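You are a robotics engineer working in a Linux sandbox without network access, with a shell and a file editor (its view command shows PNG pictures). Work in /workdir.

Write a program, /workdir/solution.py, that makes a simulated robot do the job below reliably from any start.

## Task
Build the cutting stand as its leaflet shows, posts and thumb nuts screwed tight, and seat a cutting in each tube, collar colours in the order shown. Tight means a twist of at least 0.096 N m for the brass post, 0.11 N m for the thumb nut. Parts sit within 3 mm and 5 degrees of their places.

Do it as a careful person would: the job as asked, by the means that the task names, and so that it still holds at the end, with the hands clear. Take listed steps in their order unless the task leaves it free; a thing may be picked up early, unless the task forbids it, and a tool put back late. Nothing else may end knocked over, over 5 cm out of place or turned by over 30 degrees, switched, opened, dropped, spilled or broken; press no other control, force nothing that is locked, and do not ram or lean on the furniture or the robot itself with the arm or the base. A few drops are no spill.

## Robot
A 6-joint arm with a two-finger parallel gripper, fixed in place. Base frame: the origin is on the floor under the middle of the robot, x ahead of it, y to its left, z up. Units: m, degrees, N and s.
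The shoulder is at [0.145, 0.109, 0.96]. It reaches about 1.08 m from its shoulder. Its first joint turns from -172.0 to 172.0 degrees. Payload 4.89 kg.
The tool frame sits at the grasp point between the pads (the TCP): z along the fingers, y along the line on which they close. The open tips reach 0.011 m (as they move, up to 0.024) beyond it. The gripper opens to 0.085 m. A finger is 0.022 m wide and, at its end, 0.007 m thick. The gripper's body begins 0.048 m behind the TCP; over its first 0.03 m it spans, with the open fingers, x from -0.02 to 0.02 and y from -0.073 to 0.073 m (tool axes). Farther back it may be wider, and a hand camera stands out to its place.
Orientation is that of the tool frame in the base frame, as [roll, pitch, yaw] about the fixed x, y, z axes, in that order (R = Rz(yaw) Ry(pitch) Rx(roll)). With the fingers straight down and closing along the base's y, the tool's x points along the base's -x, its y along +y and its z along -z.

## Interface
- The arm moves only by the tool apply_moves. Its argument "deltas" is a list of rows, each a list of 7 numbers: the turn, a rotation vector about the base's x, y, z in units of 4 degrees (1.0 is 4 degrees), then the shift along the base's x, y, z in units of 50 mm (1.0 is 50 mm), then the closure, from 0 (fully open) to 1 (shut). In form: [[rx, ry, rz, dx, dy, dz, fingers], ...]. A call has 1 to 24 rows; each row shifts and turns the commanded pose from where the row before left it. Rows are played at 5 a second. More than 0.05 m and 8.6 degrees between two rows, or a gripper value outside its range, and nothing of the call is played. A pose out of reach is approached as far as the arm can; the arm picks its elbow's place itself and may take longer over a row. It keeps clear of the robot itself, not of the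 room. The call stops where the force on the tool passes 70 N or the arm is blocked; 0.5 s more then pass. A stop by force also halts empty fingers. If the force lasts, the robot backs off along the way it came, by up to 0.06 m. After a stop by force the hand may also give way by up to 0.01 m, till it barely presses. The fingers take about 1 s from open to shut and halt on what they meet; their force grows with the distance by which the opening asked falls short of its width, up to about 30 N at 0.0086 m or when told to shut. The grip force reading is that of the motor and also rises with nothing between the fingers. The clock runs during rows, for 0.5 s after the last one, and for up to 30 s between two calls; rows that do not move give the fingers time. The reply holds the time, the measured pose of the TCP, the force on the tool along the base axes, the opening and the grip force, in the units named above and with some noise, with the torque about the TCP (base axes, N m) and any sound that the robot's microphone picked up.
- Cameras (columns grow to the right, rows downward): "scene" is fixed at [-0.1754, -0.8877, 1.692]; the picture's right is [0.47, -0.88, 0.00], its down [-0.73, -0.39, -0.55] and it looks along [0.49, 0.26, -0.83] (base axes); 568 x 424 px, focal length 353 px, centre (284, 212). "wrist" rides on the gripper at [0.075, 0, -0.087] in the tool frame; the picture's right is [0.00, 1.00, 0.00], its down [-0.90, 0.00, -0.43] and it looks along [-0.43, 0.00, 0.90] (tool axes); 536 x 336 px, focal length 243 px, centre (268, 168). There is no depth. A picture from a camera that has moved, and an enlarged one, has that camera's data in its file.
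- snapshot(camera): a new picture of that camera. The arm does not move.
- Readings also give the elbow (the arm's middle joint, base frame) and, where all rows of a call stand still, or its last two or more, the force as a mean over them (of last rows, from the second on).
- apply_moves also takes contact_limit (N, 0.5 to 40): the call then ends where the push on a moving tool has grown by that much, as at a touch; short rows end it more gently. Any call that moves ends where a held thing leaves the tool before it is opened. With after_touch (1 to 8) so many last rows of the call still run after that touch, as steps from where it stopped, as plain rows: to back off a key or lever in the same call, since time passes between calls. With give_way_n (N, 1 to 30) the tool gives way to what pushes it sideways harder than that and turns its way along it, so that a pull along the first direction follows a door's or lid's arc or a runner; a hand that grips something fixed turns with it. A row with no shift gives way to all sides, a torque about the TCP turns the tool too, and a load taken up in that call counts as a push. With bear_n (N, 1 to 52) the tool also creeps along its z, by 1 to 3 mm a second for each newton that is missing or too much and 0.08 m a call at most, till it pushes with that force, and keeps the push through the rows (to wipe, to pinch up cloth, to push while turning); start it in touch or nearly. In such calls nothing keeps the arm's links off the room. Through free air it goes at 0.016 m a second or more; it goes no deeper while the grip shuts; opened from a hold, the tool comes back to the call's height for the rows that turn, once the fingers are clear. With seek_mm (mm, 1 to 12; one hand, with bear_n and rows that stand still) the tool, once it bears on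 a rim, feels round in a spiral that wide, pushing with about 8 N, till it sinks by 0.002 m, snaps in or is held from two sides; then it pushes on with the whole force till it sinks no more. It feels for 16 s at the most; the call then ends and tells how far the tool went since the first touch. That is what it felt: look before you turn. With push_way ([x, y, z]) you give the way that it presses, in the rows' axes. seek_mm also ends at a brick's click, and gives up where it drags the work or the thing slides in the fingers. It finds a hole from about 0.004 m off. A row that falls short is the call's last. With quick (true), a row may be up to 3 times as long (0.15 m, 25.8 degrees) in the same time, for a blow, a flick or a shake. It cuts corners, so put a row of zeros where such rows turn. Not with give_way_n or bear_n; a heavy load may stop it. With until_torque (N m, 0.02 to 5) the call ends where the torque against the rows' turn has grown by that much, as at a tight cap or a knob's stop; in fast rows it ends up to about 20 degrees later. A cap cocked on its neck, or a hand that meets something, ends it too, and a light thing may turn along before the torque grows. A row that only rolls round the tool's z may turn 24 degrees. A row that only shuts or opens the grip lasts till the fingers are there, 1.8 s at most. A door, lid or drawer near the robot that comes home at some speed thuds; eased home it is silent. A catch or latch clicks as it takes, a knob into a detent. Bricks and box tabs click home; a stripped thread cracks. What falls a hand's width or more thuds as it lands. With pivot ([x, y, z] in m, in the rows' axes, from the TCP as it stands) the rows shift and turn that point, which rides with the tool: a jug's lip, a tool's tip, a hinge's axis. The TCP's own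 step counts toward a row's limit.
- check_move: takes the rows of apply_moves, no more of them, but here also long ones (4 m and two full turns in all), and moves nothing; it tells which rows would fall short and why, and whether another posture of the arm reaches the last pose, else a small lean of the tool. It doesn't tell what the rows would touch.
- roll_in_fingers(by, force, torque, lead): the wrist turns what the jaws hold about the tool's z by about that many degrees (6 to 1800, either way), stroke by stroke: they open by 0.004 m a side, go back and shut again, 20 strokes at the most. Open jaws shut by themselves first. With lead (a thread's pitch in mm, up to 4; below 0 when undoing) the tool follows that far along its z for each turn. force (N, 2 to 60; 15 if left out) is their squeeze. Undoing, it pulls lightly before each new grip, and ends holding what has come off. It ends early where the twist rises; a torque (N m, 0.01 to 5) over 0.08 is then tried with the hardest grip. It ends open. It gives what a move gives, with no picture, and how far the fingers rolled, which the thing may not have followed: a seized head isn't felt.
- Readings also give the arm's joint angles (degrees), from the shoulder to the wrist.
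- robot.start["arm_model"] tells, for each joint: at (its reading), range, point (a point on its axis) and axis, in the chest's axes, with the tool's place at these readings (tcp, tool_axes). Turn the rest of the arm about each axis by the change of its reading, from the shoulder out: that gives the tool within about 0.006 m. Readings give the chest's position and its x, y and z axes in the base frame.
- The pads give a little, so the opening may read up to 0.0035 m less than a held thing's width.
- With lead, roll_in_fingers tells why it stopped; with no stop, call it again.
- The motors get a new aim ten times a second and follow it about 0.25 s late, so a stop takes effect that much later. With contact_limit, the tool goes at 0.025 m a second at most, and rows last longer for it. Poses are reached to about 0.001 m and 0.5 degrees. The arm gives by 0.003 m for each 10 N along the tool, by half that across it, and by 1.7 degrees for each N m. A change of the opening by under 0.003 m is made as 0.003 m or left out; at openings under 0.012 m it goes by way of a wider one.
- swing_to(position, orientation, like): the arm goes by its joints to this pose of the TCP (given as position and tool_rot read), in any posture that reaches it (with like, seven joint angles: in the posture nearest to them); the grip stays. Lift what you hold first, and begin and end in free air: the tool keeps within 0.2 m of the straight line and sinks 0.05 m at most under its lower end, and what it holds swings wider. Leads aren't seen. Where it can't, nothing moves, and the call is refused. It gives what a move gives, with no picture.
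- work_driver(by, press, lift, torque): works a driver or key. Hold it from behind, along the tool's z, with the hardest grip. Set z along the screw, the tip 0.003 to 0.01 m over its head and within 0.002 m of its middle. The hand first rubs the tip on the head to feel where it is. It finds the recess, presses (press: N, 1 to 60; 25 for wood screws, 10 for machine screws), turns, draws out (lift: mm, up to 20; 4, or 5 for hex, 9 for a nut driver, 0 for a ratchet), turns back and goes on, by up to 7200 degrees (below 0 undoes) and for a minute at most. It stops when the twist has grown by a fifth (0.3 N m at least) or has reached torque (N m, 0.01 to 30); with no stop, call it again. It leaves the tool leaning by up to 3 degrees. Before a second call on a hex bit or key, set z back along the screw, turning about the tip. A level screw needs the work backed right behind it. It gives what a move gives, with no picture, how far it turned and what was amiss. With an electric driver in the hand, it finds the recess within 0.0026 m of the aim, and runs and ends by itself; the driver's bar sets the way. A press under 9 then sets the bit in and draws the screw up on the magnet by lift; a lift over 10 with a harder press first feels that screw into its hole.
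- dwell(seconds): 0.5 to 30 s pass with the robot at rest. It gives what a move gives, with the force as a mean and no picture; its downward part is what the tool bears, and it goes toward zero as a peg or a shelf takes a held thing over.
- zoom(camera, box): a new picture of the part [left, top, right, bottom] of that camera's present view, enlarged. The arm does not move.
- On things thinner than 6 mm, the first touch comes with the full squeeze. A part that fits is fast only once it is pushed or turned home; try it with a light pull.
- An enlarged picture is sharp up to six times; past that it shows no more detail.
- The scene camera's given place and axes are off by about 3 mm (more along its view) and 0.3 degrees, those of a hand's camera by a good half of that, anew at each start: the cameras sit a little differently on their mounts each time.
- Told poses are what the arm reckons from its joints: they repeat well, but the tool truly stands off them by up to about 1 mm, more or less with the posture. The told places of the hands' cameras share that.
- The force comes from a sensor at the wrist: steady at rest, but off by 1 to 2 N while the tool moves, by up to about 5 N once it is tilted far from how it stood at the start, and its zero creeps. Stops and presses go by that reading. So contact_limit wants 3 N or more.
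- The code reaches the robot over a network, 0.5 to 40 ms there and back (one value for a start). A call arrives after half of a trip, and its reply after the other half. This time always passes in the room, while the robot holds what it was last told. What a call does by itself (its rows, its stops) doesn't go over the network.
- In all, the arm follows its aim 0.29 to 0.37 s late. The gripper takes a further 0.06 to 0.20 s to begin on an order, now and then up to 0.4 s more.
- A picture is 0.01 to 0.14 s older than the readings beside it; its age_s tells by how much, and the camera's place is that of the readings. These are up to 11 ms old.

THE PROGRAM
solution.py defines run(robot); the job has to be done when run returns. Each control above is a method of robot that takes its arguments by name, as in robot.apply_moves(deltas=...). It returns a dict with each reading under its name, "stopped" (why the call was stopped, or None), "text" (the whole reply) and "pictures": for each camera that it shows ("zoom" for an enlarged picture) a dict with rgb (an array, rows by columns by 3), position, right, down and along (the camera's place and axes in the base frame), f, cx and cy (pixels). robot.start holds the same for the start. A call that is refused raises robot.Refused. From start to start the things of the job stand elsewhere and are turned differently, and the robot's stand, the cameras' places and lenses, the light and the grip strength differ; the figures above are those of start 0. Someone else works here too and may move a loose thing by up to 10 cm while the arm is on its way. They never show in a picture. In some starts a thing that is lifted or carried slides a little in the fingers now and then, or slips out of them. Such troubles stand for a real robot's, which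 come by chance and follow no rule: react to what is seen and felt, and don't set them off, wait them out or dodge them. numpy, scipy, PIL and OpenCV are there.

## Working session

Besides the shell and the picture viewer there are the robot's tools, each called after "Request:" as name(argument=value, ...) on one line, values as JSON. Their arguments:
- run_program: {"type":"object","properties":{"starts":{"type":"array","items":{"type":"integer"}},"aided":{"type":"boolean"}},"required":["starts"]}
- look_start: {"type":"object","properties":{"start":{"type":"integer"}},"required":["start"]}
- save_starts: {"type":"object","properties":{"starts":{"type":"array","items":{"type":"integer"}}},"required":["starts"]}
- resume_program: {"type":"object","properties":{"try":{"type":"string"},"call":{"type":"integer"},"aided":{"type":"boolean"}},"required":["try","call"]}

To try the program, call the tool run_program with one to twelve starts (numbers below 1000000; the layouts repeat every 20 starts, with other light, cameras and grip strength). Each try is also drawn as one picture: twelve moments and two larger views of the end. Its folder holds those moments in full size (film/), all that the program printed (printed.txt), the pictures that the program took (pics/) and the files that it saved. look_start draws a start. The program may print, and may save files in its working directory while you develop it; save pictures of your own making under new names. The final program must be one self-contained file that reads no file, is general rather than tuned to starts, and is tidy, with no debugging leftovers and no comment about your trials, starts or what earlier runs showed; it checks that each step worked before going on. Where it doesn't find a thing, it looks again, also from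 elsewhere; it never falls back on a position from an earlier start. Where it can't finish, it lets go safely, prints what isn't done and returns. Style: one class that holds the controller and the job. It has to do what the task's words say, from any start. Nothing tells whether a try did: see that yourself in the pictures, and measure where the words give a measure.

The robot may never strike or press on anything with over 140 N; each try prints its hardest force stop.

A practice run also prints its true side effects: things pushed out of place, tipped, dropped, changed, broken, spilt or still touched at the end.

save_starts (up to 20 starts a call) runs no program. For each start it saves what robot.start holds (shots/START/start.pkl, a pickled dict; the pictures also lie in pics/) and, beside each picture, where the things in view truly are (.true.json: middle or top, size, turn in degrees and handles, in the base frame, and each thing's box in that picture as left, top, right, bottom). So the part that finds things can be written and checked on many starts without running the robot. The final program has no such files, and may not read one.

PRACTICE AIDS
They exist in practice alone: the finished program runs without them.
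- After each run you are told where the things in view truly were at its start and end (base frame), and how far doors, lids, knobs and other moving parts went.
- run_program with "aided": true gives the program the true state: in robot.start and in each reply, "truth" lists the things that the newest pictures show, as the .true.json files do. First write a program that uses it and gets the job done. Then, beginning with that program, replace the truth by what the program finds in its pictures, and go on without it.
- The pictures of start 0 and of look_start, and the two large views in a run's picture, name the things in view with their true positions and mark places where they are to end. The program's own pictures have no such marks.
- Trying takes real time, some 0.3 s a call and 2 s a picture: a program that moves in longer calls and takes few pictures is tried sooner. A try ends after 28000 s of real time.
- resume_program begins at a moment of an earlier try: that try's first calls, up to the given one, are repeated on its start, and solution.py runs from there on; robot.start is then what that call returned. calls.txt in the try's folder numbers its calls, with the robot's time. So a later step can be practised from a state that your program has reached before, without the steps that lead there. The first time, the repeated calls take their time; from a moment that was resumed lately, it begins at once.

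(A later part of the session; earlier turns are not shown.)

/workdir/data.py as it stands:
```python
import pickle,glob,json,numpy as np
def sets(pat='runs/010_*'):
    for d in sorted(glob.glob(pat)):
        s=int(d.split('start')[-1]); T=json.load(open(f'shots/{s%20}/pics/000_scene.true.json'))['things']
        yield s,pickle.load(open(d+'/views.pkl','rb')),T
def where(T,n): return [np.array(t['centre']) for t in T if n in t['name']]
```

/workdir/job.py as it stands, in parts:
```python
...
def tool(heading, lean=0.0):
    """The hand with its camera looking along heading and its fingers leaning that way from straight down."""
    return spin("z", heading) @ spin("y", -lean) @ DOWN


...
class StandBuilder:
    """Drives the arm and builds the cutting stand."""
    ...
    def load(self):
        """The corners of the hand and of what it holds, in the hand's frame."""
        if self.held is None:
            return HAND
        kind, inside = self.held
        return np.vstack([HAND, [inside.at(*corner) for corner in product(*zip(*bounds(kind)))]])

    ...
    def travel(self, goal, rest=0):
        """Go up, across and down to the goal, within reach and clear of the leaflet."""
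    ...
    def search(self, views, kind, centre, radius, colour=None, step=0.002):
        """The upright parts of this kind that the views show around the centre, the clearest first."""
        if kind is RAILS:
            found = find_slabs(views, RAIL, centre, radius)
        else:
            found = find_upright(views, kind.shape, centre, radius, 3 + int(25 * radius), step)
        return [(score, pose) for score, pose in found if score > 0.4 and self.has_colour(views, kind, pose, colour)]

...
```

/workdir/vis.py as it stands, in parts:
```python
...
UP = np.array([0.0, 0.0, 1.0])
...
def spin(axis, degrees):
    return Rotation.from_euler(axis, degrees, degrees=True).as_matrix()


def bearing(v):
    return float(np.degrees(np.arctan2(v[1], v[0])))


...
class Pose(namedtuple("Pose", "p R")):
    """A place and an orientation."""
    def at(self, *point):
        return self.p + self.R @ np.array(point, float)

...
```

```bash
cd /workdir && sed -n 520,780p job.py; cat hooks.py; cat dv.py; ls runs
```

```text
        self.held, self.source = (kind, Pose(inside.p * [1, 0, 1], inside.R)), pose
        self.shift(kind.lift * UP, rest=2)
        self.check_hold()
        return True

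    def shows_leaves(self, view, pose):
        stem = np.array([pose.at(0, 0, z) + y * self.hand.R[:, 1] for y in (-0.003, 0, 0.003)
                         for z in np.linspace(0.03, 0.05, 12)])
        tints = np.vstack([tint(colours([view], stem), self.white), np.ones((1, 3))]).astype(np.float32)
        hue, strength, _ = cv2.cvtColor(tints[None], cv2.COLOR_RGB2HSV)[0].T
        return np.mean((strength > 0.3) & (np.abs(hue - 32) > 26)) > 0.33

    def check_hold(self):
        """Make sure that the part is still in the fingers, and follow it if it has slid or tilted in them."""
        kind, inside = self.held
        pose = self.hand.times(inside)
        view = self.picture(pose.at(0, 0, kind.high / 2), 0.17 if kind is RAILS else max(kind.high / 2, 0.028))
        if self.reply["grip_width"] < 0.003 or kind is CUTTINGS and not self.shows_leaves(view, pose):
            self.note("lost", kind, self.reply["grip_width"])
            self.held = None
            raise Slipped
        shape = SQUEEZED_COLLAR if kind is CUTTINGS else kind.shape
        axis, across = pose.R[:, 2], self.hand.R[:, 1]
        pads = Pose(pose.at(0, 0, kind.tips + 0.006), np.c_[np.cross(across, axis), across, axis])
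        shape = Shape(shape.edges - (0, 0, kind.tips + 0.006, 0, 0, 0), shape.round)
        slides, guesses = np.arange(-0.003, kind.slide, 0.0007), []
        for tilt in range(-12, 13, 3) if kind.high - kind.low > 0.05 or kind is RAILS else (0,):
            turn = pads.R @ spin("y", tilt)
            places = pads.p - slides[:, None] * turn[:, 2]
            guesses.append(Pose(places[likeness([view], shape, places, turn, 0.0005).argmax()], turn))
        same = rating([view], shape, fit([view], shape, pads, (0.0005, 0.0005, 0.0005, 0, 0, 0), (0.0015, 0.0007)))
        score, moved = ranked([view], shape, [fit([view], shape, guess, (0.0003, 0.0005, 0.002, 0, 0.03, 0))
                                              for _, guess in ranked([view], shape, guesses)[:3]])[0]
        change = pads.inverse().times(moved)
        adopt = score > max(same + 0.12, 0.5) and (abs(change.p[2]) > 0.002 or abs(change.R[0, 2]) > 0.025)
        self.note("held", kind, same, score, change.p * 1000, float(np.degrees(change.R[0, 2])), "ADOPT" if adopt else "-", pose)
        if adopt:
            pose = moved.times(pads.inverse().times(pose))
            self.held = kind, self.hand.inverse().times(pose)

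    def fetch(self, kind, colour):
        for _ in range(4):
            stock = self.candidates(kind, colour)
            while stock:
                guess = stock.pop(0)
                if self.take(kind, guess.turned(self.row) if kind is CUTTINGS else guess, colour):
                    return
            self.survey()
        raise Unfinished(f"no {colour + ' ' if colour else ''}{kind.name} could be picked up")

    def let_go(self, kind):
        self.held = None
        self.grip(kind.width + (0.008 if kind is CUTTINGS else 0.014))
        self.shift((kind.high - kind.tips + 0.015) * UP, rest=2)

    # Putting a part in its place

    def over_seat(self, step):
        """The pose of the hand that has the held part in its seat."""
        kind, inside = self.held
        yaws = np.array((0, 180))
        if kind not in (RAILS, CUTTINGS):
            own = bearing(inside.R.T[:, 1]) - 90
            yaws = np.array((0, 180, 90, -90) if kind is TUBES else (90, -90, 0, 180)) - own
        hands = [self.seat(step).turned(yaw).times(inside.inverse()) for yaw in yaws]
        hands = [hand for hand in hands if self.feasible(hand) and self.feasible(hand.raised(kind.entry + 0.02))]
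        if not hands:
            raise Unfinished(f"the place of the {title(step)} is out of reach")
        return hands[0] if kind is CUTTINGS else min(hands[:2], key=lambda hand: abs(self.posture(hand)[1]))

    def insert(self, step):
        """Bring the held part over its place and lower it in; tells whether it went in and bears there."""
        kind = step.kind
        self.check_stand()
        self.check_hold()
        self.travel(self.over_seat(step).raised(kind.entry + 0.022), 2)
        self.check_hold()
        hand = self.over_seat(step)
        down = hand.p[2] + kind.thread
        self.settle(hand.raised(kind.entry + 0.008))
        nudges = [(0.0016, 0), (-0.0016, 0), (0, 0.0016), (0, -0.0016), (0.003, 0), (-0.003, 0)]
        for attempt in range(7 if kind is CUTTINGS else 4):
            if attempt and kind is CUTTINGS:
                self.shift(0.005 * UP)
                self.settle(Pose(np.r_[hand.at(*nudges[attempt - 1], 0)[:2], self.hand.p[2]], hand.R))
            if kind is CUTTINGS or attempt < 2:
                limit = 4 if kind is CUTTINGS else 5 + 5 * attempt
                touched = self.shift((down - 0.009 - self.hand.p[2]) * UP, contact_limit=limit)
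            else:
                self.call("apply_moves", deltas=[[0] * 6 + [self.fingers]] * 3, bear_n=8, seek_mm=2 * attempt,
                          push_way=[0, 0, -1])
            self.note("lowered", kind, attempt, self.hand.p - hand.p, self.reply["ft_force"], bool(touched))
            height = self.hand.p[2] - down
            if height < 0.0018:
                if touched and height > (-0.0028 if kind.thread else -0.007):
                    return True
                break
        self.shift((hand.p[2] + kind.entry + 0.02 - self.hand.p[2]) * UP)
        return False

    def is_tight(self):
        """Twist the gripped post or nut a little further; tells whether it resists as it must."""
        self.grip(0)
        twists = []
        for _ in range(14):
            self.play([Pose(self.hand.p, spin("z", -0.6) @ self.hand.R)], 2)
            twists.append(self.reply["torque"][2])
            if twists[-1] > TIGHT:
                break
        self.note("twist", twists)
        return twists[-1] > TIGHT

    def screw(self, step):
        """Turn the post or nut that sits on its thread down till it is tight."""
        kind, seat = step.kind, self.seat(step)
        hand = Pose(seat.raised(kind.tips + 0.024 + kind.thread).p, tool(bearing(self.hand.R[:, 1]) - 90))
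        gripped, self.held = self.held, None
        if not gripped or self.hand.R[2, 2] > -0.9995 or abs(self.hand.p[2] - hand.p[2]) > 0.0025:
            if gripped:
                self.let_go(kind)
            self.fingers = closure(kind.width + 0.014)
            over = hand.raised(kind.high - kind.tips + 0.008)
            if np.linalg.norm(over.p - self.hand.p) > 0.06:
                self.travel(over)
            self.settle(over)
            self.shift((hand.p[2] - self.hand.p[2]) * UP, contact_limit=5)
        for _ in range(7):
            stopped = self.call("roll_in_fingers", by=1440, force=15, torque=0.2, lead=1.0)
            self.note("rolled", kind, self.reply["fingers rolled"], bool(stopped), self.hand.p - seat.p)
            if stopped and self.is_tight():
                return
        raise Unfinished(f"the {title(step)} does not come tight")

    def offset(self, step, view):
        """Where the view shows the step's part near its seat, and how far off that is; or None."""
        seat = self.seat(step)
        if step.kind is RAILS:
            found = [self.refine([view], RAILS, seat)]
        else:
            found = self.search([view], step.kind, seat.p, 0.008, step.colour, 0.001)
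        self.note("placed", step.kind, *(found[0] if found else ()), found and (found[0][1].p - seat.p) * 1000)
        if found and found[0][0] > 0.4:
            return np.linalg.norm(found[0][1].p - seat.p)
        return None

    def inspect(self, step):
        """Look at the step's seat from up to two sides; the least offset seen, or None for an empty seat."""
        offsets = []
        self.check_stand()
        for flip in (90, -90):
            headings = self.base.yaw + flip + np.array([0, 35, -35])
            for view in self.look(self.seat(step).at(0, 0, step.kind.high / 2), headings, 0.2, 24,
                                  0.17 if step.kind is RAILS else 0.052):
                offsets.append(self.offset(step, view))
            if offsets and offsets[-1] is not None and offsets[-1] < IN_PLACE:
                break
        return min((offset for offset in offsets if offset is not None), default=None)

    def finish(self, step):
        """Fasten and release the part that has gone into its seat; tells whether it sits as it should."""
        if step.kind.thread:
            self.screw(step)
        self.let_go(step.kind)
        offset = self.offset(step, self.close_up(step.kind, self.seat(step)))
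        if offset is None or offset > IN_PLACE:
            offset = self.inspect(step)
        if offset is not None and offset < IN_PLACE:
            return True
        if step.kind.thread:
            raise Unfinished(f"the {title(step)} is tight but not seen in its place")
        if offset is not None:
            self.take(step.kind, self.seat(step), step.colour)
        return False

    def recover(self, step):
        """After a slip: go on with the part if it is still held, else look where it may have come down.

        Tells whether it has dropped into its seat.
        """
        if self.held:
            self.play([], 3)
            self.check_hold()
            return False
        self.fingers = closure(step.kind.width + 0.02)
        over_seat = np.linalg.norm((self.hand.p - self.seat(step).p)[:2]) < 0.03
        if over_seat and self.inspect(step) is not None:
            return True
        if not self.take(step.kind, self.source, step.colour):
            self.survey()
        return False

    def mount_part(self, step):
        slipped = False
        for _ in range(10):
            try:
                seated = slipped and self.recover(step)
                slipped = False
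                if not seated and not self.held:
                    self.fetch(step.kind, step.colour)
                if (seated or self.insert(step)) and self.finish(step):
                    self.built.append(step)
                    return
            except Slipped:
                self.note("SLIPPED", step.kind, self.hand.p)
                slipped = True
        raise Unfinished(f"the {title(step)} does not go into its place")

    # The job

    def build(self):
        self.find_base()
        self.find_front()
        order = self.read_order()
        for kind, places in ((POSTS, STUDS), (RAILS, (0.0,)), (NUTS, STUDS), (TUBES, WELLS)):
            self.steps += [Step(kind, x, None) for x in places]
        cuttings = [Step(CUTTINGS, x, colour) for x, colour in zip(WELLS, order)]
        self.steps += cuttings
        self.bring_base_within_reach()
        for step in self.steps:
            if step is cuttings[0]:
                self.find_row()
            self.mount_part(step)
        view = self.check_stand()
        for step in cuttings:
            offset = self.offset(step, view)
            if offset is None or offset > IN_PLACE:
                offset = self.inspect(step)
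            if offset is None or offset > IN_PLACE:
                self.built.remove(step)
                if offset is not None:
                    self.take(CUTTINGS, self.seat(step), step.colour)
                self.mount_part(step)

    def withdraw(self):
        """Put a held part back where it came from, and take the hand clear."""
        try:
            if self.held:
                kind, inside = self.held
                self.travel(self.source.times(inside.inverse()).raised(kind.lift + 0.01))
                self.shift(-(kind.lift + 0.02) * UP, contact_limit=5)
                self.let_go(kind)
        except (Slipped, Unfinished):
            self.held = None
        self.grip(self.reply["grip_width"] + 0.012)
        self.play([self.eased(Pose(np.r_[self.hand.p[:2], z], self.hand.R)) for z in (CLEAR + 0.03, CLEAR + 0.1)
                   if z > self.hand.p[2]])

    def work(self):
        try:
            self.build()
            print("The stand is built and the five cuttings are seated.")
        except (Unfinished, Slipped, self.robot.Refused) as trouble:
            left = [title(step) for step in self.steps if step not in self.built]
            print(f"Not finished: {trouble}. Not done: {', '.join(left) if self.steps else 'everything'}.")
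        self.withdraw()

    def note(self, *items):
        pass


import sys, pickle, traceback, time
np.set_printoptions(precision=4, suppress=True, linewidth=200)
NAMES = {"post": ("post", 0.0455), "thumb nut": ("nut", 0.008), "rail": ("rail", -0.006), "tube": ("glass", 0.0525), "cutting": ("cutting", -0.007)}


class Dev(StandBuilder):
    def __init__(self, robot):
        self.n = 0; self.truth = []; self.log = open("log.txt", "w", buffering=1); self.views = []; self.last = {}
        super().__init__(robot)

    def call(self, control, **a):
        self.n += 1
        robot, me = self.robot, self
        class Spy:
            def __getattr__(s, name):
                def f(**a):
                    r = getattr(robot, name)(**a)
                    if r.get("pictures"): me.truth = r.get("truth") or []
                    odd = {k: str(r[k])[:70] for k in ("stopped", "heard", "the tool went since the first touch") if r.get(k)}
                    if "contact_limit" in a and "left" not in odd.get("stopped", "") or name == "roll_in_fingers": odd.pop("stopped", None)
                    if odd or "reach" in r["text"]: print("   !", me.n, name, odd, "REACH" if "reach" in r["text"] else "", r.get("position"), r.get("ft_force"), r.get("grip_width"), file=me.log)
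                    return r
                return f
        self.robot = Spy()
        try:
            return super().call(control, **a)
        finally:
            self.robot = robot

    def picture(self, point, half):
        v = super().picture(point, half)
        self.views.append(dict(n=self.n, pic=self.reply["pictures"]["zoom"], hand=tuple(self.hand), w=self.reply["grip_width"], truth=self.truth, mount=tuple(self.mount),
                               held=self.held and (self.held[0].name, tuple(self.held[1])), base=self.base and tuple(self.base), white=self.white, built=[(s.kind.name, s.x, s.colour) for s in self.built]))
        return v

    def note(self, *items):
        out = []; kind = next((i for i in items if isinstance(i, Kind)), None)
        for i in items:
            if isinstance(i, Kind): out.append(i.name)
            elif isinstance(i, Pose):
                out.append(f"{i.p} yaw {i.yaw:.1f} tilt {np.degrees(np.arccos(min(1, i.R[2, 2]))):.1f}")
                name, h = NAMES[kind.name] if kind else ("base", -0.005)
                ts = [t for t in self.truth if name in t["name"]]
                if ts and items[0] not in ("leaflet", "slide"):
                    c = i.at(0, 0, h); t = min(ts, key=lambda t: np.linalg.norm(c - t["centre"]))
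                    e = (c - t['centre']) * 1000
                    if items[0] == "held": e = e @ self.hand.R
                    out.append(f"ERR {e.round(1)} tyaw {t['yaw']} ttilt {t['tilt']}")
                    if items[0] == "held": out.append(f"w {self.reply['grip_width']}")
            elif isinstance(i, float): out.append(f"{i:.3f}")
            elif isinstance(i, np.ndarray) and np.abs(i).max() > 0.3 and items[0] in ("held", "placed", "base"): out.append(str(i.round(1)))
            else: out.append(str(i))
        print(self.n, self.reply["time"], *out, file=self.log)


def run(robot):
    b = Dev(robot)
    try:
        b.work()
        print(b.n, "calls", b.reply["time"], "s", round(time.process_time()), "cpu")
    except Exception as e:
        traceback.print_exc(file=b.log); print("CRASH", repr(e), len(b.built), b.n)
    b.call("snapshot", camera="scene"); print("TRUTH", [(t["name"], t["centre"], t.get("yaw"), t.get("tilt")) for t in b.truth], file=b.log)
    pickle.dump(b.views, open("views.pkl", "wb"))
from vis import *
from data import *
from geo import grid as montage
import time
np.set_printoptions(precision=4,suppress=True,linewidth=170)
def mk(item,err=np.zeros(6)):
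    tag,pic,tr,d=item
    return View(pic,err,Pose(np.array(d['p']),Rotation.from_euler('xyz',d['r'],degrees=True).as_matrix()),d['w'])
def draw(v,shape=None,poses=(),scale=1,mask=False,col=(0,255,0)):
    im=v.rgb.copy()
    if mask: im[v.clear==0]=im[v.clear==0]//2+np.array([0,0,100],np.uint8)
    im=cv2.resize(im,None,fx=scale,fy=scale,interpolation=cv2.INTER_CUBIC)
    for q in poses:
        s=shape
        if not isinstance(q,Pose): s,q=q
        for u in v.project(outline(s,*q,v.eye)[0]):
            if np.all(np.abs(u)<5000):cv2.circle(im,tuple(int(a) for a in ((u+0.5)*scale-0.5)*16),12,col,-1,cv2.LINE_AA,4)
    return im
def runviews(d):
    out={}
    E=pickle.load(open(f'runs/{d}/views.pkl','rb'))
    for e in E:
        hand=Pose(*e['hand'])
        if 'mount' in e: m=Pose(*E[-1]['mount'])
        else: m=Pose(*E[0]['hand']).inverse().times(camera_pose(E[0]['pic']))
        v=View(e['pic'],hand,m,e['w']);v.truth=e['truth'];v.hand=hand;v.w=e['w'];out[e['n']]=v;v.held=e.get('held')
    if 'mount' not in E[0]:
        l=next(l for l in open(f'runs/{d}/log.txt') if ' base ' in l)
        import re
        m=re.match(r'(\d+) \S+ base \S+ \[(.*?)\] yaw (\S+)',l)
        vs=[out[n] for n in sorted(out) if n<=int(m[1])][6:]
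        pose=fit(vs,BASE,Pose(np.array(m[2].split(),float),spin('z',float(m[3]))),(0.005,0.005,0.005,0,0,0.02),(0.006,0.004,0.002,0.001,0.0006),(0.002,0.002,0.002,0.004,0.004,0.004))
        for v in out.values(): v.remount(vs[0].mount); v.base=pose
    return out
002_start1
003_start16
004_start0
005_start0
006_start16
007_start16
008_start16
009_start16
010_start21
010_start23
010_start25
010_start27
010_start30
010_start35
010_start39
010_start46
011_start20
011_start36
012_start41
012_start42
012_start43
012_start44
012_start45
012_start47
012_start48
012_start59
013_start60
013_start61
013_start62
013_start63
013_start64
013_start65
013_start66
013_start67
013_start68
013_start69
013_start70
013_start79
```

```bash
cd /workdir; nproc; free -g; ls runs/013_start62 runs/013_start62/film | head -60
```

```text
2
               total        used        free      shared  buff/cache   available
Mem:               3           0           3           0           0           3
Swap:              0           0           0
runs/013_start62:
calls.txt
film
film.png
log.txt
pics
printed.txt
solution.py
views.pkl

runs/013_start62/film:
00_0s.png
01_18s.png
02_47s.png
03_63s.png
04_82s.png
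05_93s.png
06_114s.png
07_191s.png
08_253s.png
09_360s.png
10_423s.png
11_423s.png
```

```bash
cd /workdir && grep -v TRUTH runs/013_start62/log.txt | cut -c1-230 | head -60; head -30 runs/013_start62/calls.txt | cut -c1-250
```

```text
   ! 1 apply_moves {} REACH [-0.1803, -0.7532, 1.0051] [0.9, 0.0, 0.1] 0.0853
   ! 3 apply_moves {} REACH [-0.1797, -0.7522, 1.0054] [0.6, -0.3, -0.1] 0.0853
   ! 5 apply_moves {} REACH [-0.1797, -0.7522, 1.0052] [0.6, -0.5, -0.2] 0.0853
   ! 7 apply_moves {} REACH [-0.1797, -0.7522, 1.0053] [0.9, -0.1, -0.2] 0.0853
   ! 11 apply_moves {} REACH [-0.0707, -0.7049, 1.1061] [1.1, -0.2, 0.0] 0.0853
12 9.6 leaflet 0.346 [ 0.0465 -0.683   0.7671] yaw -133.5 tilt 61.0
12 9.6 leaflet 0.342 [ 0.0475 -0.6793  0.7711] yaw -133.1 tilt 60.8
   ! 13 apply_moves {} REACH [-0.0703, -0.705, 1.1062] [0.7, -0.1, -0.1] 0.0853
   ! 23 apply_moves {} REACH [-0.0626, -0.7038, 1.1066] [0.5, -0.8, 0.2] 0.0853
24 30.3 leaflet 0.885 [ 0.4562 -0.7932  0.7555] yaw -135.1 tilt 59.7
36 57.5 base 0.956 [ 0.3741 -0.7398  0.7723] yaw 56.8 tilt 0.0 ERR [ 0.1 -0.8  0.3] tyaw -123.0 ttilt 0 [ 72.5   0.3 -87.5]
38 63.4 base 0.953 [ 0.3741 -0.7398  0.772 ] yaw 56.7 tilt 0.0 ERR [ 0.1 -0.8 -0. ] tyaw -123.0 ttilt 0 [ 73.2  -0.1 -87. ]
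41 71.4 base 0.947 [ 0.374  -0.7397  0.7722] yaw 56.7 tilt 0.0 ERR [ 0.  -0.7  0.2] tyaw -123.0 ttilt 0 [ 73.2   0.4 -87.4]
43 75.9 plate 0.5418928
45 77.7 order ['yellow', 'white', 'red', 'blue', 'orange'] 0.039 0.088
45 77.7 slide -0.004 0.005 [ 0.374  -0.7397  0.7722] yaw -123.3 tilt 0.0 [ 0.3681 -0.7259  0.7722] yaw -119.3 tilt 0.0
47 81.6 stand 0.973 144 [ 0.3741 -0.7397  0.7722] yaw -123.3 tilt 0.0 ERR [ 0.1 -0.7  0.2] tyaw -123.0 ttilt 0
57 97.9 stand 0.971 144 [ 0.3688 -0.7274  0.7722] yaw -120.1 tilt 0.0 ERR [ 0.8 -0.4  0.2] tyaw -120.0 ttilt 0
57 97.9 stock ('post', None) [(0.76, array([ 0.1839, -0.8509,  0.7742])), (0.72, array([ 0.1201, -0.7864,  0.7742]))]
59 106.7 close post 0.898 [ 0.1206 -0.7855  0.7742] yaw 0.0 tilt 0.0 ERR [ 0.6 -0.5  0.7] tyaw -135.0 ttilt 0
61 109.6 over post 0.872 [ 0.1204 -0.7854  0.7742] yaw 0.0 tilt 0.0 ERR [ 0.4 -0.4  0.7] tyaw -135.0 ttilt 0
67 117.4 grip post 0.018 40.900 [0.6, 0.2, 0.6]
69 118.6 held post 0.861 0.787 [0.3 0.1 0.6] 0.119  [ 0.1205 -0.7854  0.8043] yaw 0.0 tilt 0.0 ERR [-0.5  0.4 -0.8] tyaw -135.0 ttilt 0 w 0.0181
71 122.2 stand 0.973 144 [ 0.3687 -0.7274  0.7722] yaw -120.1 tilt 0.0 ERR [ 0.7 -0.4  0.2] tyaw -120.0 ttilt 0
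72 122.2 held post 0.870 0.869 [ 1.2  0.1 -1.6] -0.035  [ 0.3726 -0.73    0.935 ] yaw 55.1 tilt 0.2 ERR [-0.3  0.3 -0.5] tyaw -80.0 ttilt 0 w 0.0181
74 125.3 held post 0.791 0.783 [0.2 0.1 0.9] 0.042  [ 0.4396 -0.6055  0.8062] yaw 55.0 tilt 0.2 ERR [-0.6 -0.1 -0.7] tyaw -80.0 ttilt 0 w 0.0181
76 128.1 lowered post 0 [-0.0003  0.0005  0.0042] [0.2, -0.6, 0.5] True
77 191.1 rolled post 1090.000 False [0.0009 0.0007 0.0642]
78 226.5 rolled post 306.000 True [-0.0002  0.0007  0.0635]
80 228.9 twist [0.17]
83 231.5 placed post 0.916 [ 0.4392 -0.6049  0.7722] yaw 0.0 tilt 0.0 ERR [ 0.2  0.1 -0.3] tyaw -79.0 ttilt 0 [-0.3  0.6  0. ]
85 236.4 close post 0.814 [ 0.1841 -0.8492  0.7742] yaw 0.0 tilt 0.0 ERR [ 0.1 -0.2  0.7] tyaw -135.0 ttilt 0
87 239.5 over post 0.866 [ 0.184  -0.8491  0.7742] yaw 0.0 tilt 0.0 ERR [ 0.  -0.1  0.7] tyaw -135.0 ttilt 0
94 248.2 grip post 0.018 40.800 [1.0, -0.4, 0.3]
96 249.4 held post 0.832 0.834 [-0.   0.4  1.1] -0.077  [ 0.1836 -0.8496  0.8046] yaw -0.0 tilt 0.4 ERR [-0.6 -0.7 -0.1] tyaw -135.0 ttilt 0 w 0.0176
98 253.0 stand 0.940 156 [ 0.3688 -0.7275  0.7722] yaw -120.2 tilt 0.0 ERR [ 0.8 -0.5  0.2] tyaw -120.0 ttilt 0
99 253.0 held post 0.789 0.888 [ 0.8  0.4 -1.1] -0.225  [ 0.3737 -0.7296  0.9346] yaw 51.8 tilt 0.8 ERR [-0.4  0.  -0.1] tyaw -83.0 ttilt 1 w 0.0176
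101 256.2 held post 0.807 0.896 [ 0.7  0.4 -1. ] -0.262  [ 0.2979 -0.8497  0.8064] yaw 51.9 tilt 0.1 ERR [-0.2 -0.5  0.1] tyaw -83.0 ttilt 0 w 0.0176
103 259.0 lowered post 0 [ 0.0001 -0.0002  0.004 ] [0.8, -0.7, -2.3] True
104 323.3 rolled post 1100.000 False [ 0.001  -0.0016  0.0661]
105 360.4 rolled post 312.000 True [-0.0008 -0.0002  0.0658]
107 363.2 twist [0.17]
110 365.6 placed post 0.822 [ 0.2973 -0.849   0.7722] yaw 0.0 tilt 0.0 ERR [ 0.3  0.  -0.3] tyaw -84.0 ttilt 0 [-0.6  0.4  0. ]
110 365.6 stock ('rail', None) [(0.78, array([ 0.0527, -0.9093,  0.7936])), (0.58, array([ 0.0173, -0.8736,  0.7936])), (0.52, array([ 0.088 , -0.9452,  0.7932]))]
112 372.1 close rail 0.858 [ 0.0535 -0.9093  0.7938] yaw 134.8 tilt 0.0 ERR [ 0.5 -0.3 -0.2] tyaw -45.0 ttilt 0
114 374.5 over rail 0.892 [ 0.0536 -0.9094  0.7938] yaw 134.8 tilt 0.0 ERR [ 0.6 -0.4 -0.2] tyaw -45.0 ttilt 0
124 384.8 grip rail 0.044 39.800 [0.6, -0.4, 0.5]
126 386.0 held rail 0.742 0.747 [ 0.0507  0.2001 -0.1676] -0.169  [ 0.0534 -0.9096  0.8242] yaw 134.8 tilt 0.0 ERR [-0.7 -0.1 -0.2] tyaw -45.0 ttilt 0 w 0.0441
128 390.1 stand 0.829 96 [ 0.3685 -0.727   0.7722] yaw -120.3 tilt 0.0 ERR [ 0.5 -0.   0.2] tyaw -120.0 ttilt 0
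129 390.1 held rail 0.803 0.802 [-0.032   0.1637  0.1198] -0.076  [ 0.3736 -0.7305  0.9894] yaw 149.6 tilt 0.7 ERR [-0.7 -0.2  0.6] tyaw -30.0 ttilt 1 w 0.0441
131 394.3 held rail 0.799 0.799 [-0.1427  0.1265  0.0131] 0.025  [ 0.3678 -0.7274  0.898 ] yaw 59.9 tilt 0.3 ERR [-0.4 -0.  -0. ] tyaw -120.0 ttilt 1 w 0.0441
133 397.5 lowered rail 0 [ 0.0001 -0.0003 -0.0006] [0.4, 0.0, 0.4] True
136 399.9 placed rail 0.823 [ 0.3689 -0.727   0.8542] yaw -120.8 tilt 0.0 ERR [-0.1 -1.   0.2] tyaw -120.0 ttilt 0 [0.4 0.1 0. ]
136 399.9 stock ('thumb nut', None) [(0.69, array([ 0.0482, -0.7937,  0.7742])), (0.6, array([ 0.1114, -0.858 ,  0.7742]))]
138 407.6 close thumb nut 0.658 [ 0.0481 -0.7946  0.7742] yaw 0.0 tilt 0.0 ERR [ 0.1 -1.6  0.2] tyaw -135.0 ttilt 0
140 411.1 over thumb nut 0.724 [ 0.0483 -0.7943  0.7742] yaw 0.0 tilt 0.0 ERR [ 0.3 -1.3  0.2] tyaw -135.0 ttilt 0
147 418.2 grip thumb nut 0.026 40.900 [0.3, -0.9, 0.3]
149 419.4 held thumb nut 0.678 0.678 [-0.1828  0.0518  0.1386] 0.035  [ 0.0486 -0.794   0.8045] yaw -0.0 tilt 0.4 ERR [-1.1  0.6 -0.5] tyaw -135.0 ttilt 0 w 0.026
151 423.2 stand 0.879 194 [ 0.3692 -0.7268  0.7722] yaw -120.6 tilt 0.0 ERR [1.2 0.2 0.2] tyaw -120.0 ttilt 0
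Traceback (most recent call last):
1 1.4 s apply_moves
2 1.4 s zoom
3 2.2 s apply_moves
4 2.2 s zoom
5 3.1 s apply_moves
6 3.1 s zoom
7 3.9 s apply_moves
8 3.9 s zoom
9 7.3 s apply_moves
10 7.3 s zoom
11 9.6 s apply_moves
12 9.6 s zoom
13 18.3 s apply_moves
14 18.4 s zoom
15 21.0 s apply_moves
16 21.0 s zoom
17 23.2 s apply_moves
18 23.2 s zoom
19 25.4 s apply_moves
20 25.4 s zoom
21 28.3 s apply_moves
22 28.3 s zoom
23 30.3 s apply_moves
24 30.3 s zoom
25 41.1 s apply_moves
26 41.1 s zoom
27 43.9 s apply_moves
28 43.9 s zoom
29 47.0 s apply_moves
30 47.0 s zoom
```

```bash
cd /workdir && grep -v TRUTH runs/013_start63/log.txt | cut -c1-230 | grep -n -E "REACH|stock|close|SLIP|lost" | head -70
```

```text
1:   ! 1 apply_moves {} REACH [-0.1169, -0.7368, 1.0541] [-0.1, -0.3, 0.0] 0.0853
2:   ! 3 apply_moves {} REACH [-0.1163, -0.7361, 1.054] [0.0, -0.1, 0.3] 0.0853
3:   ! 5 apply_moves {} REACH [-0.1163, -0.7361, 1.054] [-0.5, 0.2, 0.4] 0.0853
10:33 55.5 stock ('post', None) [(0.79, array([ 0.1489, -0.8138,  0.774 ])), (0.74, array([ 0.0852, -0.7502,  0.774 ]))]
11:35 64.0 close post 0.839 [ 0.0852 -0.7498  0.774 ] yaw 0.0 tilt 0.0 ERR [0.2 0.2 0.5] tyaw -135.0 ttilt 0
23:59 196.0 close post 0.840 [ 0.1488 -0.8137  0.774 ] yaw 0.0 tilt 0.0 ERR [ 0.8 -0.7  0.5] tyaw -135.0 ttilt 0
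35:85 327.2 stock ('rail', None) [(0.79, array([ 0.0179, -0.8737,  0.7933])), (0.58, array([-0.0176, -0.8382,  0.7934])), (0.58, array([ 0.0533, -0.909 ,  0.7933]))]
36:87 333.1 close rail 0.829 [ 0.018  -0.8734  0.7936] yaw 135.1 tilt 0.0 ERR [-0.  -0.4 -0.4] tyaw -45.0 ttilt 0
45:106 358.1 stock ('thumb nut', None) [(0.78, array([ 0.0127, -0.7588,  0.774 ])), (0.78, array([ 0.0764, -0.8218,  0.774 ]))]
46:108 366.0 close thumb nut 0.672 [ 0.0127 -0.7586  0.774 ] yaw 0.0 tilt 0.0 ERR [-0.3 -0.6  0. ] tyaw -135.0 ttilt 0
59:136 552.4 close thumb nut 0.791 [ 0.0766 -0.822   0.774 ] yaw 0.0 tilt 0.0 ERR [ 0.6 -0.   0. ] tyaw -135.0 ttilt 0
72:160 734.9 stock ('tube', None) [(0.6, array([-0.0918, -0.4306,  0.774 ])), (0.51, array([ 0.541 , -0.5002,  0.774 ])), (0.48, array([-0.165 , -0.4463,  0.774 ])), (0.41, array([ 0.4956, -0.4598,  0.774 ])), (0.4, array([ 0.4487, -
73:   ! 161 apply_moves {} REACH [0.0563, -0.4435, 0.959] [0.2, 0.2, 0.2] 0.0467
74:162 742.5 close tube
75:   ! 163 apply_moves {} REACH [0.0566, -0.4435, 0.9589] [0.4, 0.3, 0.3] 0.0467
76:164 743.7 close tube
77:166 747.4 close tube 0.775 [ 0.4949 -0.4593  0.774 ] yaw 0.0 tilt 0.0 ERR [-0.1 -0.3  0.5] tyaw -132.0 ttilt 0
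86:186 777.6 close tube 0.764 [ 0.5409 -0.5008  0.774 ] yaw 0.0 tilt 0.0 ERR [-0.1  0.2  0.5] tyaw -132.0 ttilt 0
95:207 808.4 close tube
96:   ! 218 apply_moves {} REACH [-0.0783, -0.7155, 1.1001] [0.3, 0.0, 0.3] 0.0467
97:219 825.1 stock ('tube', None) [(0.59, array([ 0.4027, -0.3767,  0.774 ])), (0.58, array([ 0.4492, -0.4179,  0.774 ])), (0.46, array([ 0.3604, -0.3301,  0.774 ]))]
98:   ! 220 apply_moves {} REACH [-0.0741, -0.7126, 1.0991] [-0.2, 0.4, -0.3] 0.0467
99:221 831.0 close tube
100:223 835.0 close tube 0.779 [ 0.4024 -0.3764  0.774 ] yaw 0.0 tilt 0.0 ERR [-0.6 -0.4  0.5] tyaw -132.0 ttilt 0
109:246 867.7 close tube 0.770 [ 0.4488 -0.418   0.774 ] yaw 0.0 tilt 0.0 ERR [-0.2  0.   0.5] tyaw -132.0 ttilt 0
118:   ! 269 apply_moves {} REACH [-0.0203, -0.5103, 1.0825] [-0.4, 0.4, -0.2] 0.0408
119:280 914.3 stock ('tube', None) [(0.64, array([ 0.3565, -0.335 ,  0.774 ]))]
120:282 924.1 close tube 0.765 [ 0.3563 -0.3349  0.774 ] yaw 0.0 tilt 0.0 ERR [0.3 0.1 0.5] tyaw -132.0 ttilt 0
129:303 952.9 stock ('cutting', 'yellow') [(0.74, array([ 0.5684, -0.3777,  0.849 ]))]
130:303 952.9 stock ('cutting', 'white') [(0.73, array([ 0.4298, -0.2528,  0.849 ])), (0.41, array([ 0.6635, -0.7289,  0.849 ])), (0.41, array([ 0.6601, -0.3851,  0.849 ]))]
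131:303 952.9 stock ('cutting', 'red') [(0.63, array([ 0.6145, -0.4192,  0.849 ]))]
132:303 952.9 stock ('cutting', 'blue') [(0.72, array([ 0.4762, -0.2947,  0.849 ]))]
133:303 952.9 stock ('cutting', 'orange') [(0.79, array([ 0.5222, -0.3363,  0.849 ]))]
134:305 979.6 close cutting 0.656 [ 0.5688 -0.3778  0.849 ] yaw 0.0 tilt 0.0 ERR [-0.2 -0.8 -2. ] tyaw -42.0 ttilt 0
```

```bash
cd /workdir && cat > solution.py <<'EOF'
import numpy as np
def run(robot):
    print(robot.start["text"][:1500])
    r = robot.apply_moves(deltas=[[0,0,0,0.3,0.3,0,0]]*3)
    print(r["text"][:900])
EOF
python3 - <<'EOF'
import pickle,numpy as np
s=pickle.load(open('/workdir/shots/2/start.pkl','rb'))
print({k:v for k,v in s.items() if k not in('pictures','text')})
EOF
```

```text
{'stopped': None, 'time': 0.0, 'position': [0.4608, -0.208, 1.0702], 'tool_rot': [-179.9, 0.0, -180.0], 'ft_force': [0.0, 0.0, 0.0], 'torque': [0.0, 0.0, 0.0], 'grip_width': 0.0851, 'finger_force': 0.1, 'joint angles': [-44.6, -7.4, 0.0, 107.6, 100.3, 90.1, -44.7], 'elbow': [0.0259, 0.0441, 1.3809], 'chest position': [0.0002, -0.0001, 0.9599], 'chest axes': [[1.0, 0.0, 0.0], [0.0, 1.0, 0.0], [0.0, 0.0, 1.0]], 'arm_model': {'at': [-44.65, -7.44, 0.0, 107.64, 100.3, 90.1, -44.67], 'range': [[-170.0, 170.0], [-95.0, 112.0], [0.0, 0.0], [2.0, 164.0], [-66.0, 273.0], [-170.0, 170.0], [-175.0, 175.0]], 'point': [[0.06, 0.0, 0.0], [0.157, 0.0982, 0.0], [0.157, 0.0982, 0.0], [0.0257, 0.0437, 0.4214], [0.3002, -0.2274, 0.352], [0.3895, -0.1371, 0.352], [0.4606, -0.2076, 0.2522]], 'axis': [[0.0, 0.0, 1.0], [0.7027, 0.7115, 0.0], [0.0, 0.0, 0.0], [0.7027, 0.7115, 0.0], [-0.7027, -0.7115, 0.0], [-0.7115, 0.7027, -0.0017], [0.0, -0.0025, -1.0]], 'slides': [False, False, False, False, False, False, False], 'tcp': [0.4606, -0.208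, 0.1102], 'tool_axes': [[-1.0, -0.0005, 0.0], [-0.0005, 1.0, -0.0025], [0.0, -0.0025, -1.0]]}}
```

Request:
resume_program(try="013_start62", call=3)

```text
start 62: the program ran to its end; ended at 3 s after 1 calls; force stops 0; side effects: none; picture: runs/014_start62/film.png
truly, at the start (base frame, m): stand base middle [0.374, -0.739, 0.767], turned -123.0 degrees; tube rail middle [0.053, -0.909, 0.788], turned -45.0 degrees; glass tube middle [0.373, -0.39, 0.826], turned -132.0 degrees; pothos cutting middle [0.586, -0.432, 0.844], turned -42.0 degrees; glass tube middle [0.419, -0.431, 0.826], turned -132.0 degrees; inch plant cutting middle [0.447, -0.307, 0.843], turned -42.0 degrees; glass tube middle [0.465, -0.473, 0.826], turned -132.0 degrees; mint cutting middle [0.632, -0.473, 0.839], turned -42.0 degrees; glass tube middle [0.512, -0.514, 0.826], turned -132.0 degrees; coleus cutting middle [0.493, -0.349, 0.842], turned -42.0 degrees; glass tube middle [0.558, -0.556, 0.826], turned -132.0 degrees; pilea cutting middle [0.541, -0.389, 0.84], turned -42.0 degrees; brass post middle [0.12, -0.785, 0.819], turned -135.0 degrees; brass post middle [0.184, -0.849, 0.819], turned -135.0 degrees; thumb nut middle [0.048, -0.793, 0.782], turned -135.0 degrees; thumb nut middle [0.112, -0.857, 0.782], turned -135.0 degrees
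truly, at the end (base frame, m): stand base middle [0.374, -0.739, 0.767], turned -123.0 degrees; tube rail middle [0.053, -0.909, 0.788], turned -45.0 degrees; glass tube middle [0.373, -0.39, 0.826], turned -132.0 degrees; pothos cutting middle [0.586, -0.432, 0.844], turned -42.0 degrees; glass tube middle [0.419, -0.431, 0.826], turned -132.0 degrees; inch plant cutting middle [0.447, -0.307, 0.843], turned -42.0 degrees; glass tube middle [0.465, -0.473, 0.826], turned -132.0 degrees; mint cutting middle [0.632, -0.473, 0.839], turned -42.0 degrees; glass tube middle [0.512, -0.514, 0.826], turned -132.0 degrees; coleus cutting middle [0.493, -0.349, 0.842], turned -42.0 degrees; glass tube middle [0.558, -0.556, 0.826], turned -132.0 degrees; pilea cutting middle [0.541, -0.389, 0.84], turned -42.0 degrees; brass post middle [0.12, -0.785, 0.819], turned -135.0 degrees; brass post middle [0.184, -0.849, 0.819], turned -135.0 degrees; thumb nut middle [0.048, -0.793, 0.782], turned -135.0 degrees; thumb nut middle [0.112, -0.857, 0.782], turned -135.0 degrees
time: 2.2
position: [-0.1799, -0.7523, 1.0052]
tool_rot: [-179.8, 0.0, 179.0]
ft_force: [0.6, -0.3, -0.1]
torque: [0.06, 0.08, -0.01]
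grip_width: 0.0853
finger_force: 0.0
joint angles: [-117.5, 42.3, 0.0, 51.6, 94.2, 89.9, -116.5]
elbow: [-0.0659, -0.257, 1.2742]
out of reach, approached as far as the arm can: row 1 (row 1: the arm would meet the robot's body; short by 0.037 m and 6.0 degrees)
joints allow a turn about the tool's z of: [290.0, -50.0]
chest position: [0.0, 0.0002, 0.96]
chest axes: [[1.0, 0.0, 0.0], [0.0, 1.0, 0.0], [0.0, 0.0, 1.0]]
time: 3.0
position: [-0.1799, -0.7523, 1.005]
tool_rot: [-179.8, 0.0, 179.0]
ft_force: [0.6, -0.2, -0.3]
torque: [0.03, 0.09, -0.01]
grip_width: 0.0853
finger_force: 0.1
joint angles: [-117.5, 42.4, 0.0, 51.6, 94.1, 89.9, -116.5]
elbow: [-0.0659, -0.257, 1.2742]
out of reach, approached as far as the arm can: row 1 (row 1: the arm would meet the robot's body; short by 0.021 m and 0.0 degrees)
joints allow a turn about the tool's z of: [290.0, -50.0]
chest position: [0.0, 0.0002, 0.96]
chest axes: [[1.0, 0.0, 0.0], [0.0, 1.0, 0.0], [0.0, 0.0, 1.0]]
```

View /workdir/runs/014_start62/film.png

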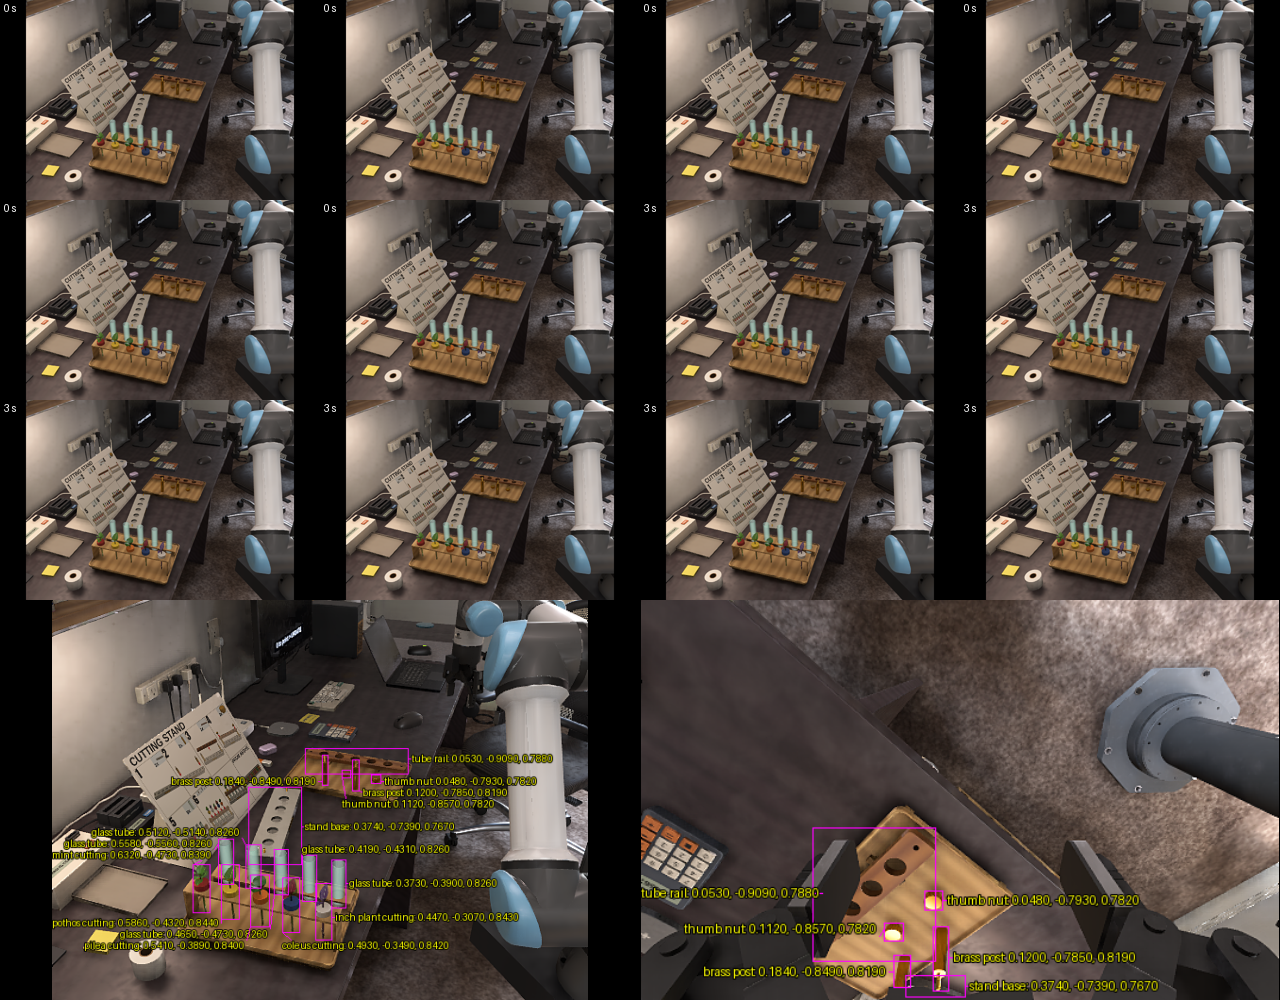

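```bash
cd /workdir && cat vis.py job.py > solution.py && cat >> solution.py <<'EOF'

def run(robot):
    b = StandBuilder(robot)
    h = b.hand
    first = True
    for z in (0.82, 0.96, 1.1):
      for r in (0.35, 0.5, 0.65, 0.8, 0.9):
        for rel in (0,):
            azs = np.arange(-70, -141, -3.5)
            poses = [Pose(b.root * [1,1,0] + spin("z", az)[:,0]*r + z*UP, tool(az+rel)) for az in azs]
            rows, before = [], h
            for pose in poses:
                turn = Rotation.from_matrix(pose.R @ before.R.T).as_rotvec(degrees=True)
                rows.append([*(turn/4), *((pose.p-before.p)/0.05), 0]); before = pose
            t = robot.check_move(deltas=np.array(rows).tolist())
            if first: print(list(t.keys())); first = False
            print(z, r, rel, t["text"][:330].replace("\n", " | "))
EOF
```

```text
(no output)
```

Request:
run_program(starts=[62])

```text
start 62: the program ran to its end; ended at 0 s after 15 calls; force stops 0; side effects: none; picture: runs/015_start62/film.png
truly, at the start (base frame, m): stand base middle [0.374, -0.739, 0.767], turned -123.0 degrees; tube rail middle [0.053, -0.909, 0.788], turned -45.0 degrees; glass tube middle [0.373, -0.39, 0.826], turned -132.0 degrees; pothos cutting middle [0.586, -0.432, 0.844], turned -42.0 degrees; glass tube middle [0.419, -0.431, 0.826], turned -132.0 degrees; inch plant cutting middle [0.447, -0.307, 0.843], turned -42.0 degrees; glass tube middle [0.465, -0.473, 0.826], turned -132.0 degrees; mint cutting middle [0.632, -0.473, 0.839], turned -42.0 degrees; glass tube middle [0.512, -0.514, 0.826], turned -132.0 degrees; coleus cutting middle [0.493, -0.349, 0.842], turned -42.0 degrees; glass tube middle [0.558, -0.556, 0.826], turned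 -132.0 degrees; pilea cutting middle [0.541, -0.389, 0.84], turned -42.0 degrees; brass post middle [0.12, -0.785, 0.819], turned -135.0 degrees; brass post middle [0.184, -0.849, 0.819], turned -135.0 degrees; thumb nut middle [0.048, -0.793, 0.782], turned -135.0 degrees; thumb nut middle [0.112, -0.857, 0.782], turned -135.0 degrees
truly, at the end (base frame, m): stand base middle [0.374, -0.739, 0.767], turned -123.0 degrees; tube rail middle [0.053, -0.909, 0.788], turned -45.0 degrees; glass tube middle [0.373, -0.39, 0.826], turned -132.0 degrees; pothos cutting middle [0.586, -0.432, 0.844], turned -42.0 degrees; glass tube middle [0.419, -0.431, 0.826], turned -132.0 degrees; inch plant cutting middle [0.447, -0.307, 0.843], turned -42.0 degrees; glass tube middle [0.465, -0.473, 0.826], turned -132.0 degrees; mint cutting middle [0.632, -0.473, 0.839], turned -42.0 degrees; glass tube middle [0.512, -0.514, 0.826], turned -132.0 degrees; coleus cutting middle [0.493, -0.349, 0.842], turned -42.0 degrees; glass tube middle [0.558, -0.556, 0.826], turned -132.0 degrees; pilea cutting middle [0.541, -0.389, 0.84], turned -42.0 degrees; brass post middle [0.12, -0.785, 0.819], turned -135.0 degrees; brass post middle [0.184, -0.849, 0.819], turned -135.0 degrees; thumb nut middle [0.048, -0.793, 0.782], turned -135.0 degrees; thumb nut middle [0.112, -0.857, 0.782], turned -135.0 degrees
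, 4, 5, 6, 7, 8, 9, 10, 11, 12, 13, 14, 15, 16, 17, 18, 19, 20, 21 (row 1: the arm would meet the robot's body; short by 0.557 m and 69.0 degrees; no clear posture reaches the last pose from here; it does with the tool turned by [10.0, -11.0, 0.0] degrees about the base axes)
0.96 0.5 0 would fall short: row 1, 2, 3, 4, 5, 6, 7, 8, 9, 10, 11, 12, 13, 14, 15, 16, 17, 18, 19, 20, 21 (row 1: the arm would meet the robot's body; short by 0.499 m and 70.0 degrees; another posture of the arm reaches the last pose)
0.96 0.65 0 would fall short: row 1, 2, 3, 4, 5, 6, 7, 8, 9, 10, 11, 12, 13, 14, 15, 16, 17, 18, 19, 20, 21 (row 1: the arm would meet the robot's body; short by 0.471 m and 68.0 degrees; another posture of the arm reaches the last pose)
0.96 0.8 0 would fall short: row 13, 14, 15, 16, 17, 18, 19, 20, 21 (row 13: the arm would meet the robot's body; short by 0.021 m and 2.0 degrees; no clear posture reaches the last pose from here)
0.96 0.9 0 would fall short: row 1, 2, 3, 4, 5, 6, 7, 8, 9, 10, 11, 12, 13, 14, 15, 16, 17, 18, 19, 20, 21 (row 1: joint 3 at its end (1 is at the shoulder); short by 0.013 m and 2.0 degrees; no clear posture reaches the last pose from here; it does with the tool turned by [-10.0, 11.0, 0.0] degrees about the base axes)
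1.1 0.35 0 would fall short: row 1, 2, 3, 4, 5, 6, 7, 8, 9, 10, 11, 12, 13, 14, 15, 16, 17, 18, 19, 20, 21 (row 1: the arm would meet the robot's body; short by 0.564 m and 69.0 degrees; another posture of the arm reaches the last pose)
1.1 0.5 0 would fall short: row 1, 2, 3, 4, 5, 6, 7, 8, 9, 10, 11, 12, 13, 14, 15, 16, 17, 18, 19, 20, 21 (row 1: the arm would meet the robot's body; short by 0.506 m and 70.0 degrees; another posture of the arm reaches the last pose)
1.1 0.65 0 would fall short: row 1, 2, 3, 4, 5, 6, 7, 8, 9, 10, 11, 12, 13, 14, 15, 16, 17, 18, 19, 20, 21 (row 1: the arm would meet the robot's body; short by 0.481 m and 68.0 degrees; no clear posture reaches the last pose from here; it does with the tool turned by [-15.0, 1.0, 0.0] degrees about the base axes)
1.1 0.8 0 would fall short: row 13, 14, 15, 16, 17, 18, 19, 20, 21 (row 13: the arm would meet the robot's body; short by 0.003 m and 0.0 degrees; no clear posture reaches the last pose from here)
1.1 0.9 0 would fall short: row 1, 2, 3, 4, 5, 6, 7, 8, 9, 10, 11, 12, 13, 14, 15, 16, 17, 18, 19, 20, 21 (row 1: joint 3 at its end (1 is at the shoulder); short by 0.125 m and 16.0 degrees; no clear posture reaches the last pose from here)
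```

```bash
cd /workdir && cat vis.py job.py > solution.py && cat >> solution.py <<'EOF'

def run(robot):
    import re
    b = StandBuilder(robot)
    f = open("log.txt", "w")
    for z, r, lean in [(1.0, .5, 0), (1.0, .35, 0), (1.0, .65, 0), (1.0, .8, 0), (1.1, .65, 0), (1.1, .5, 0), (1.1, .5, 30), (1.0, .65, 30), (1.0, .8, 30)]:
        b.travel(Pose(b.root * [1,1,0] + spin("z", -70)[:,0]*r + z*UP, tool(-70, lean)))
        for dz in (0, -0.1, -0.2):
            h = b.hand
            azs = np.arange(-70, -141, -3.5)
            poses = [Pose(b.root * [1,1,0] + spin("z", az)[:,0]*r + (z + dz * min(1, (k+1)/5))*UP, tool(az, lean)) for k, az in enumerate(azs)]
            rows, before = [], h
            for pose in poses:
                turn = Rotation.from_matrix(pose.R @ before.R.T).as_rotvec(degrees=True)
                rows.append([*(turn/4), *((pose.p-before.p)/0.05), 0]); before = pose
            t = robot.check_move(deltas=np.array(rows).tolist())["text"]
            m = re.search(r"\(row (\d+): (.*?);", t)
            if m:
                k = int(m[1]) - 1; p = poses[k]
                w = p.at(0, 0, -0.242) - b.root
                print(round(z + dz, 2), r, lean, "az", azs[k], "swing", round(bearing(w) - np.degrees(np.arcsin(0.134 / np.hypot(*w[:2]))), 1), m[2], file=f)
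            else: print(z + dz, r, lean, t[:80], file=f)
    f.close()
EOF
```

```text
(no output)
```

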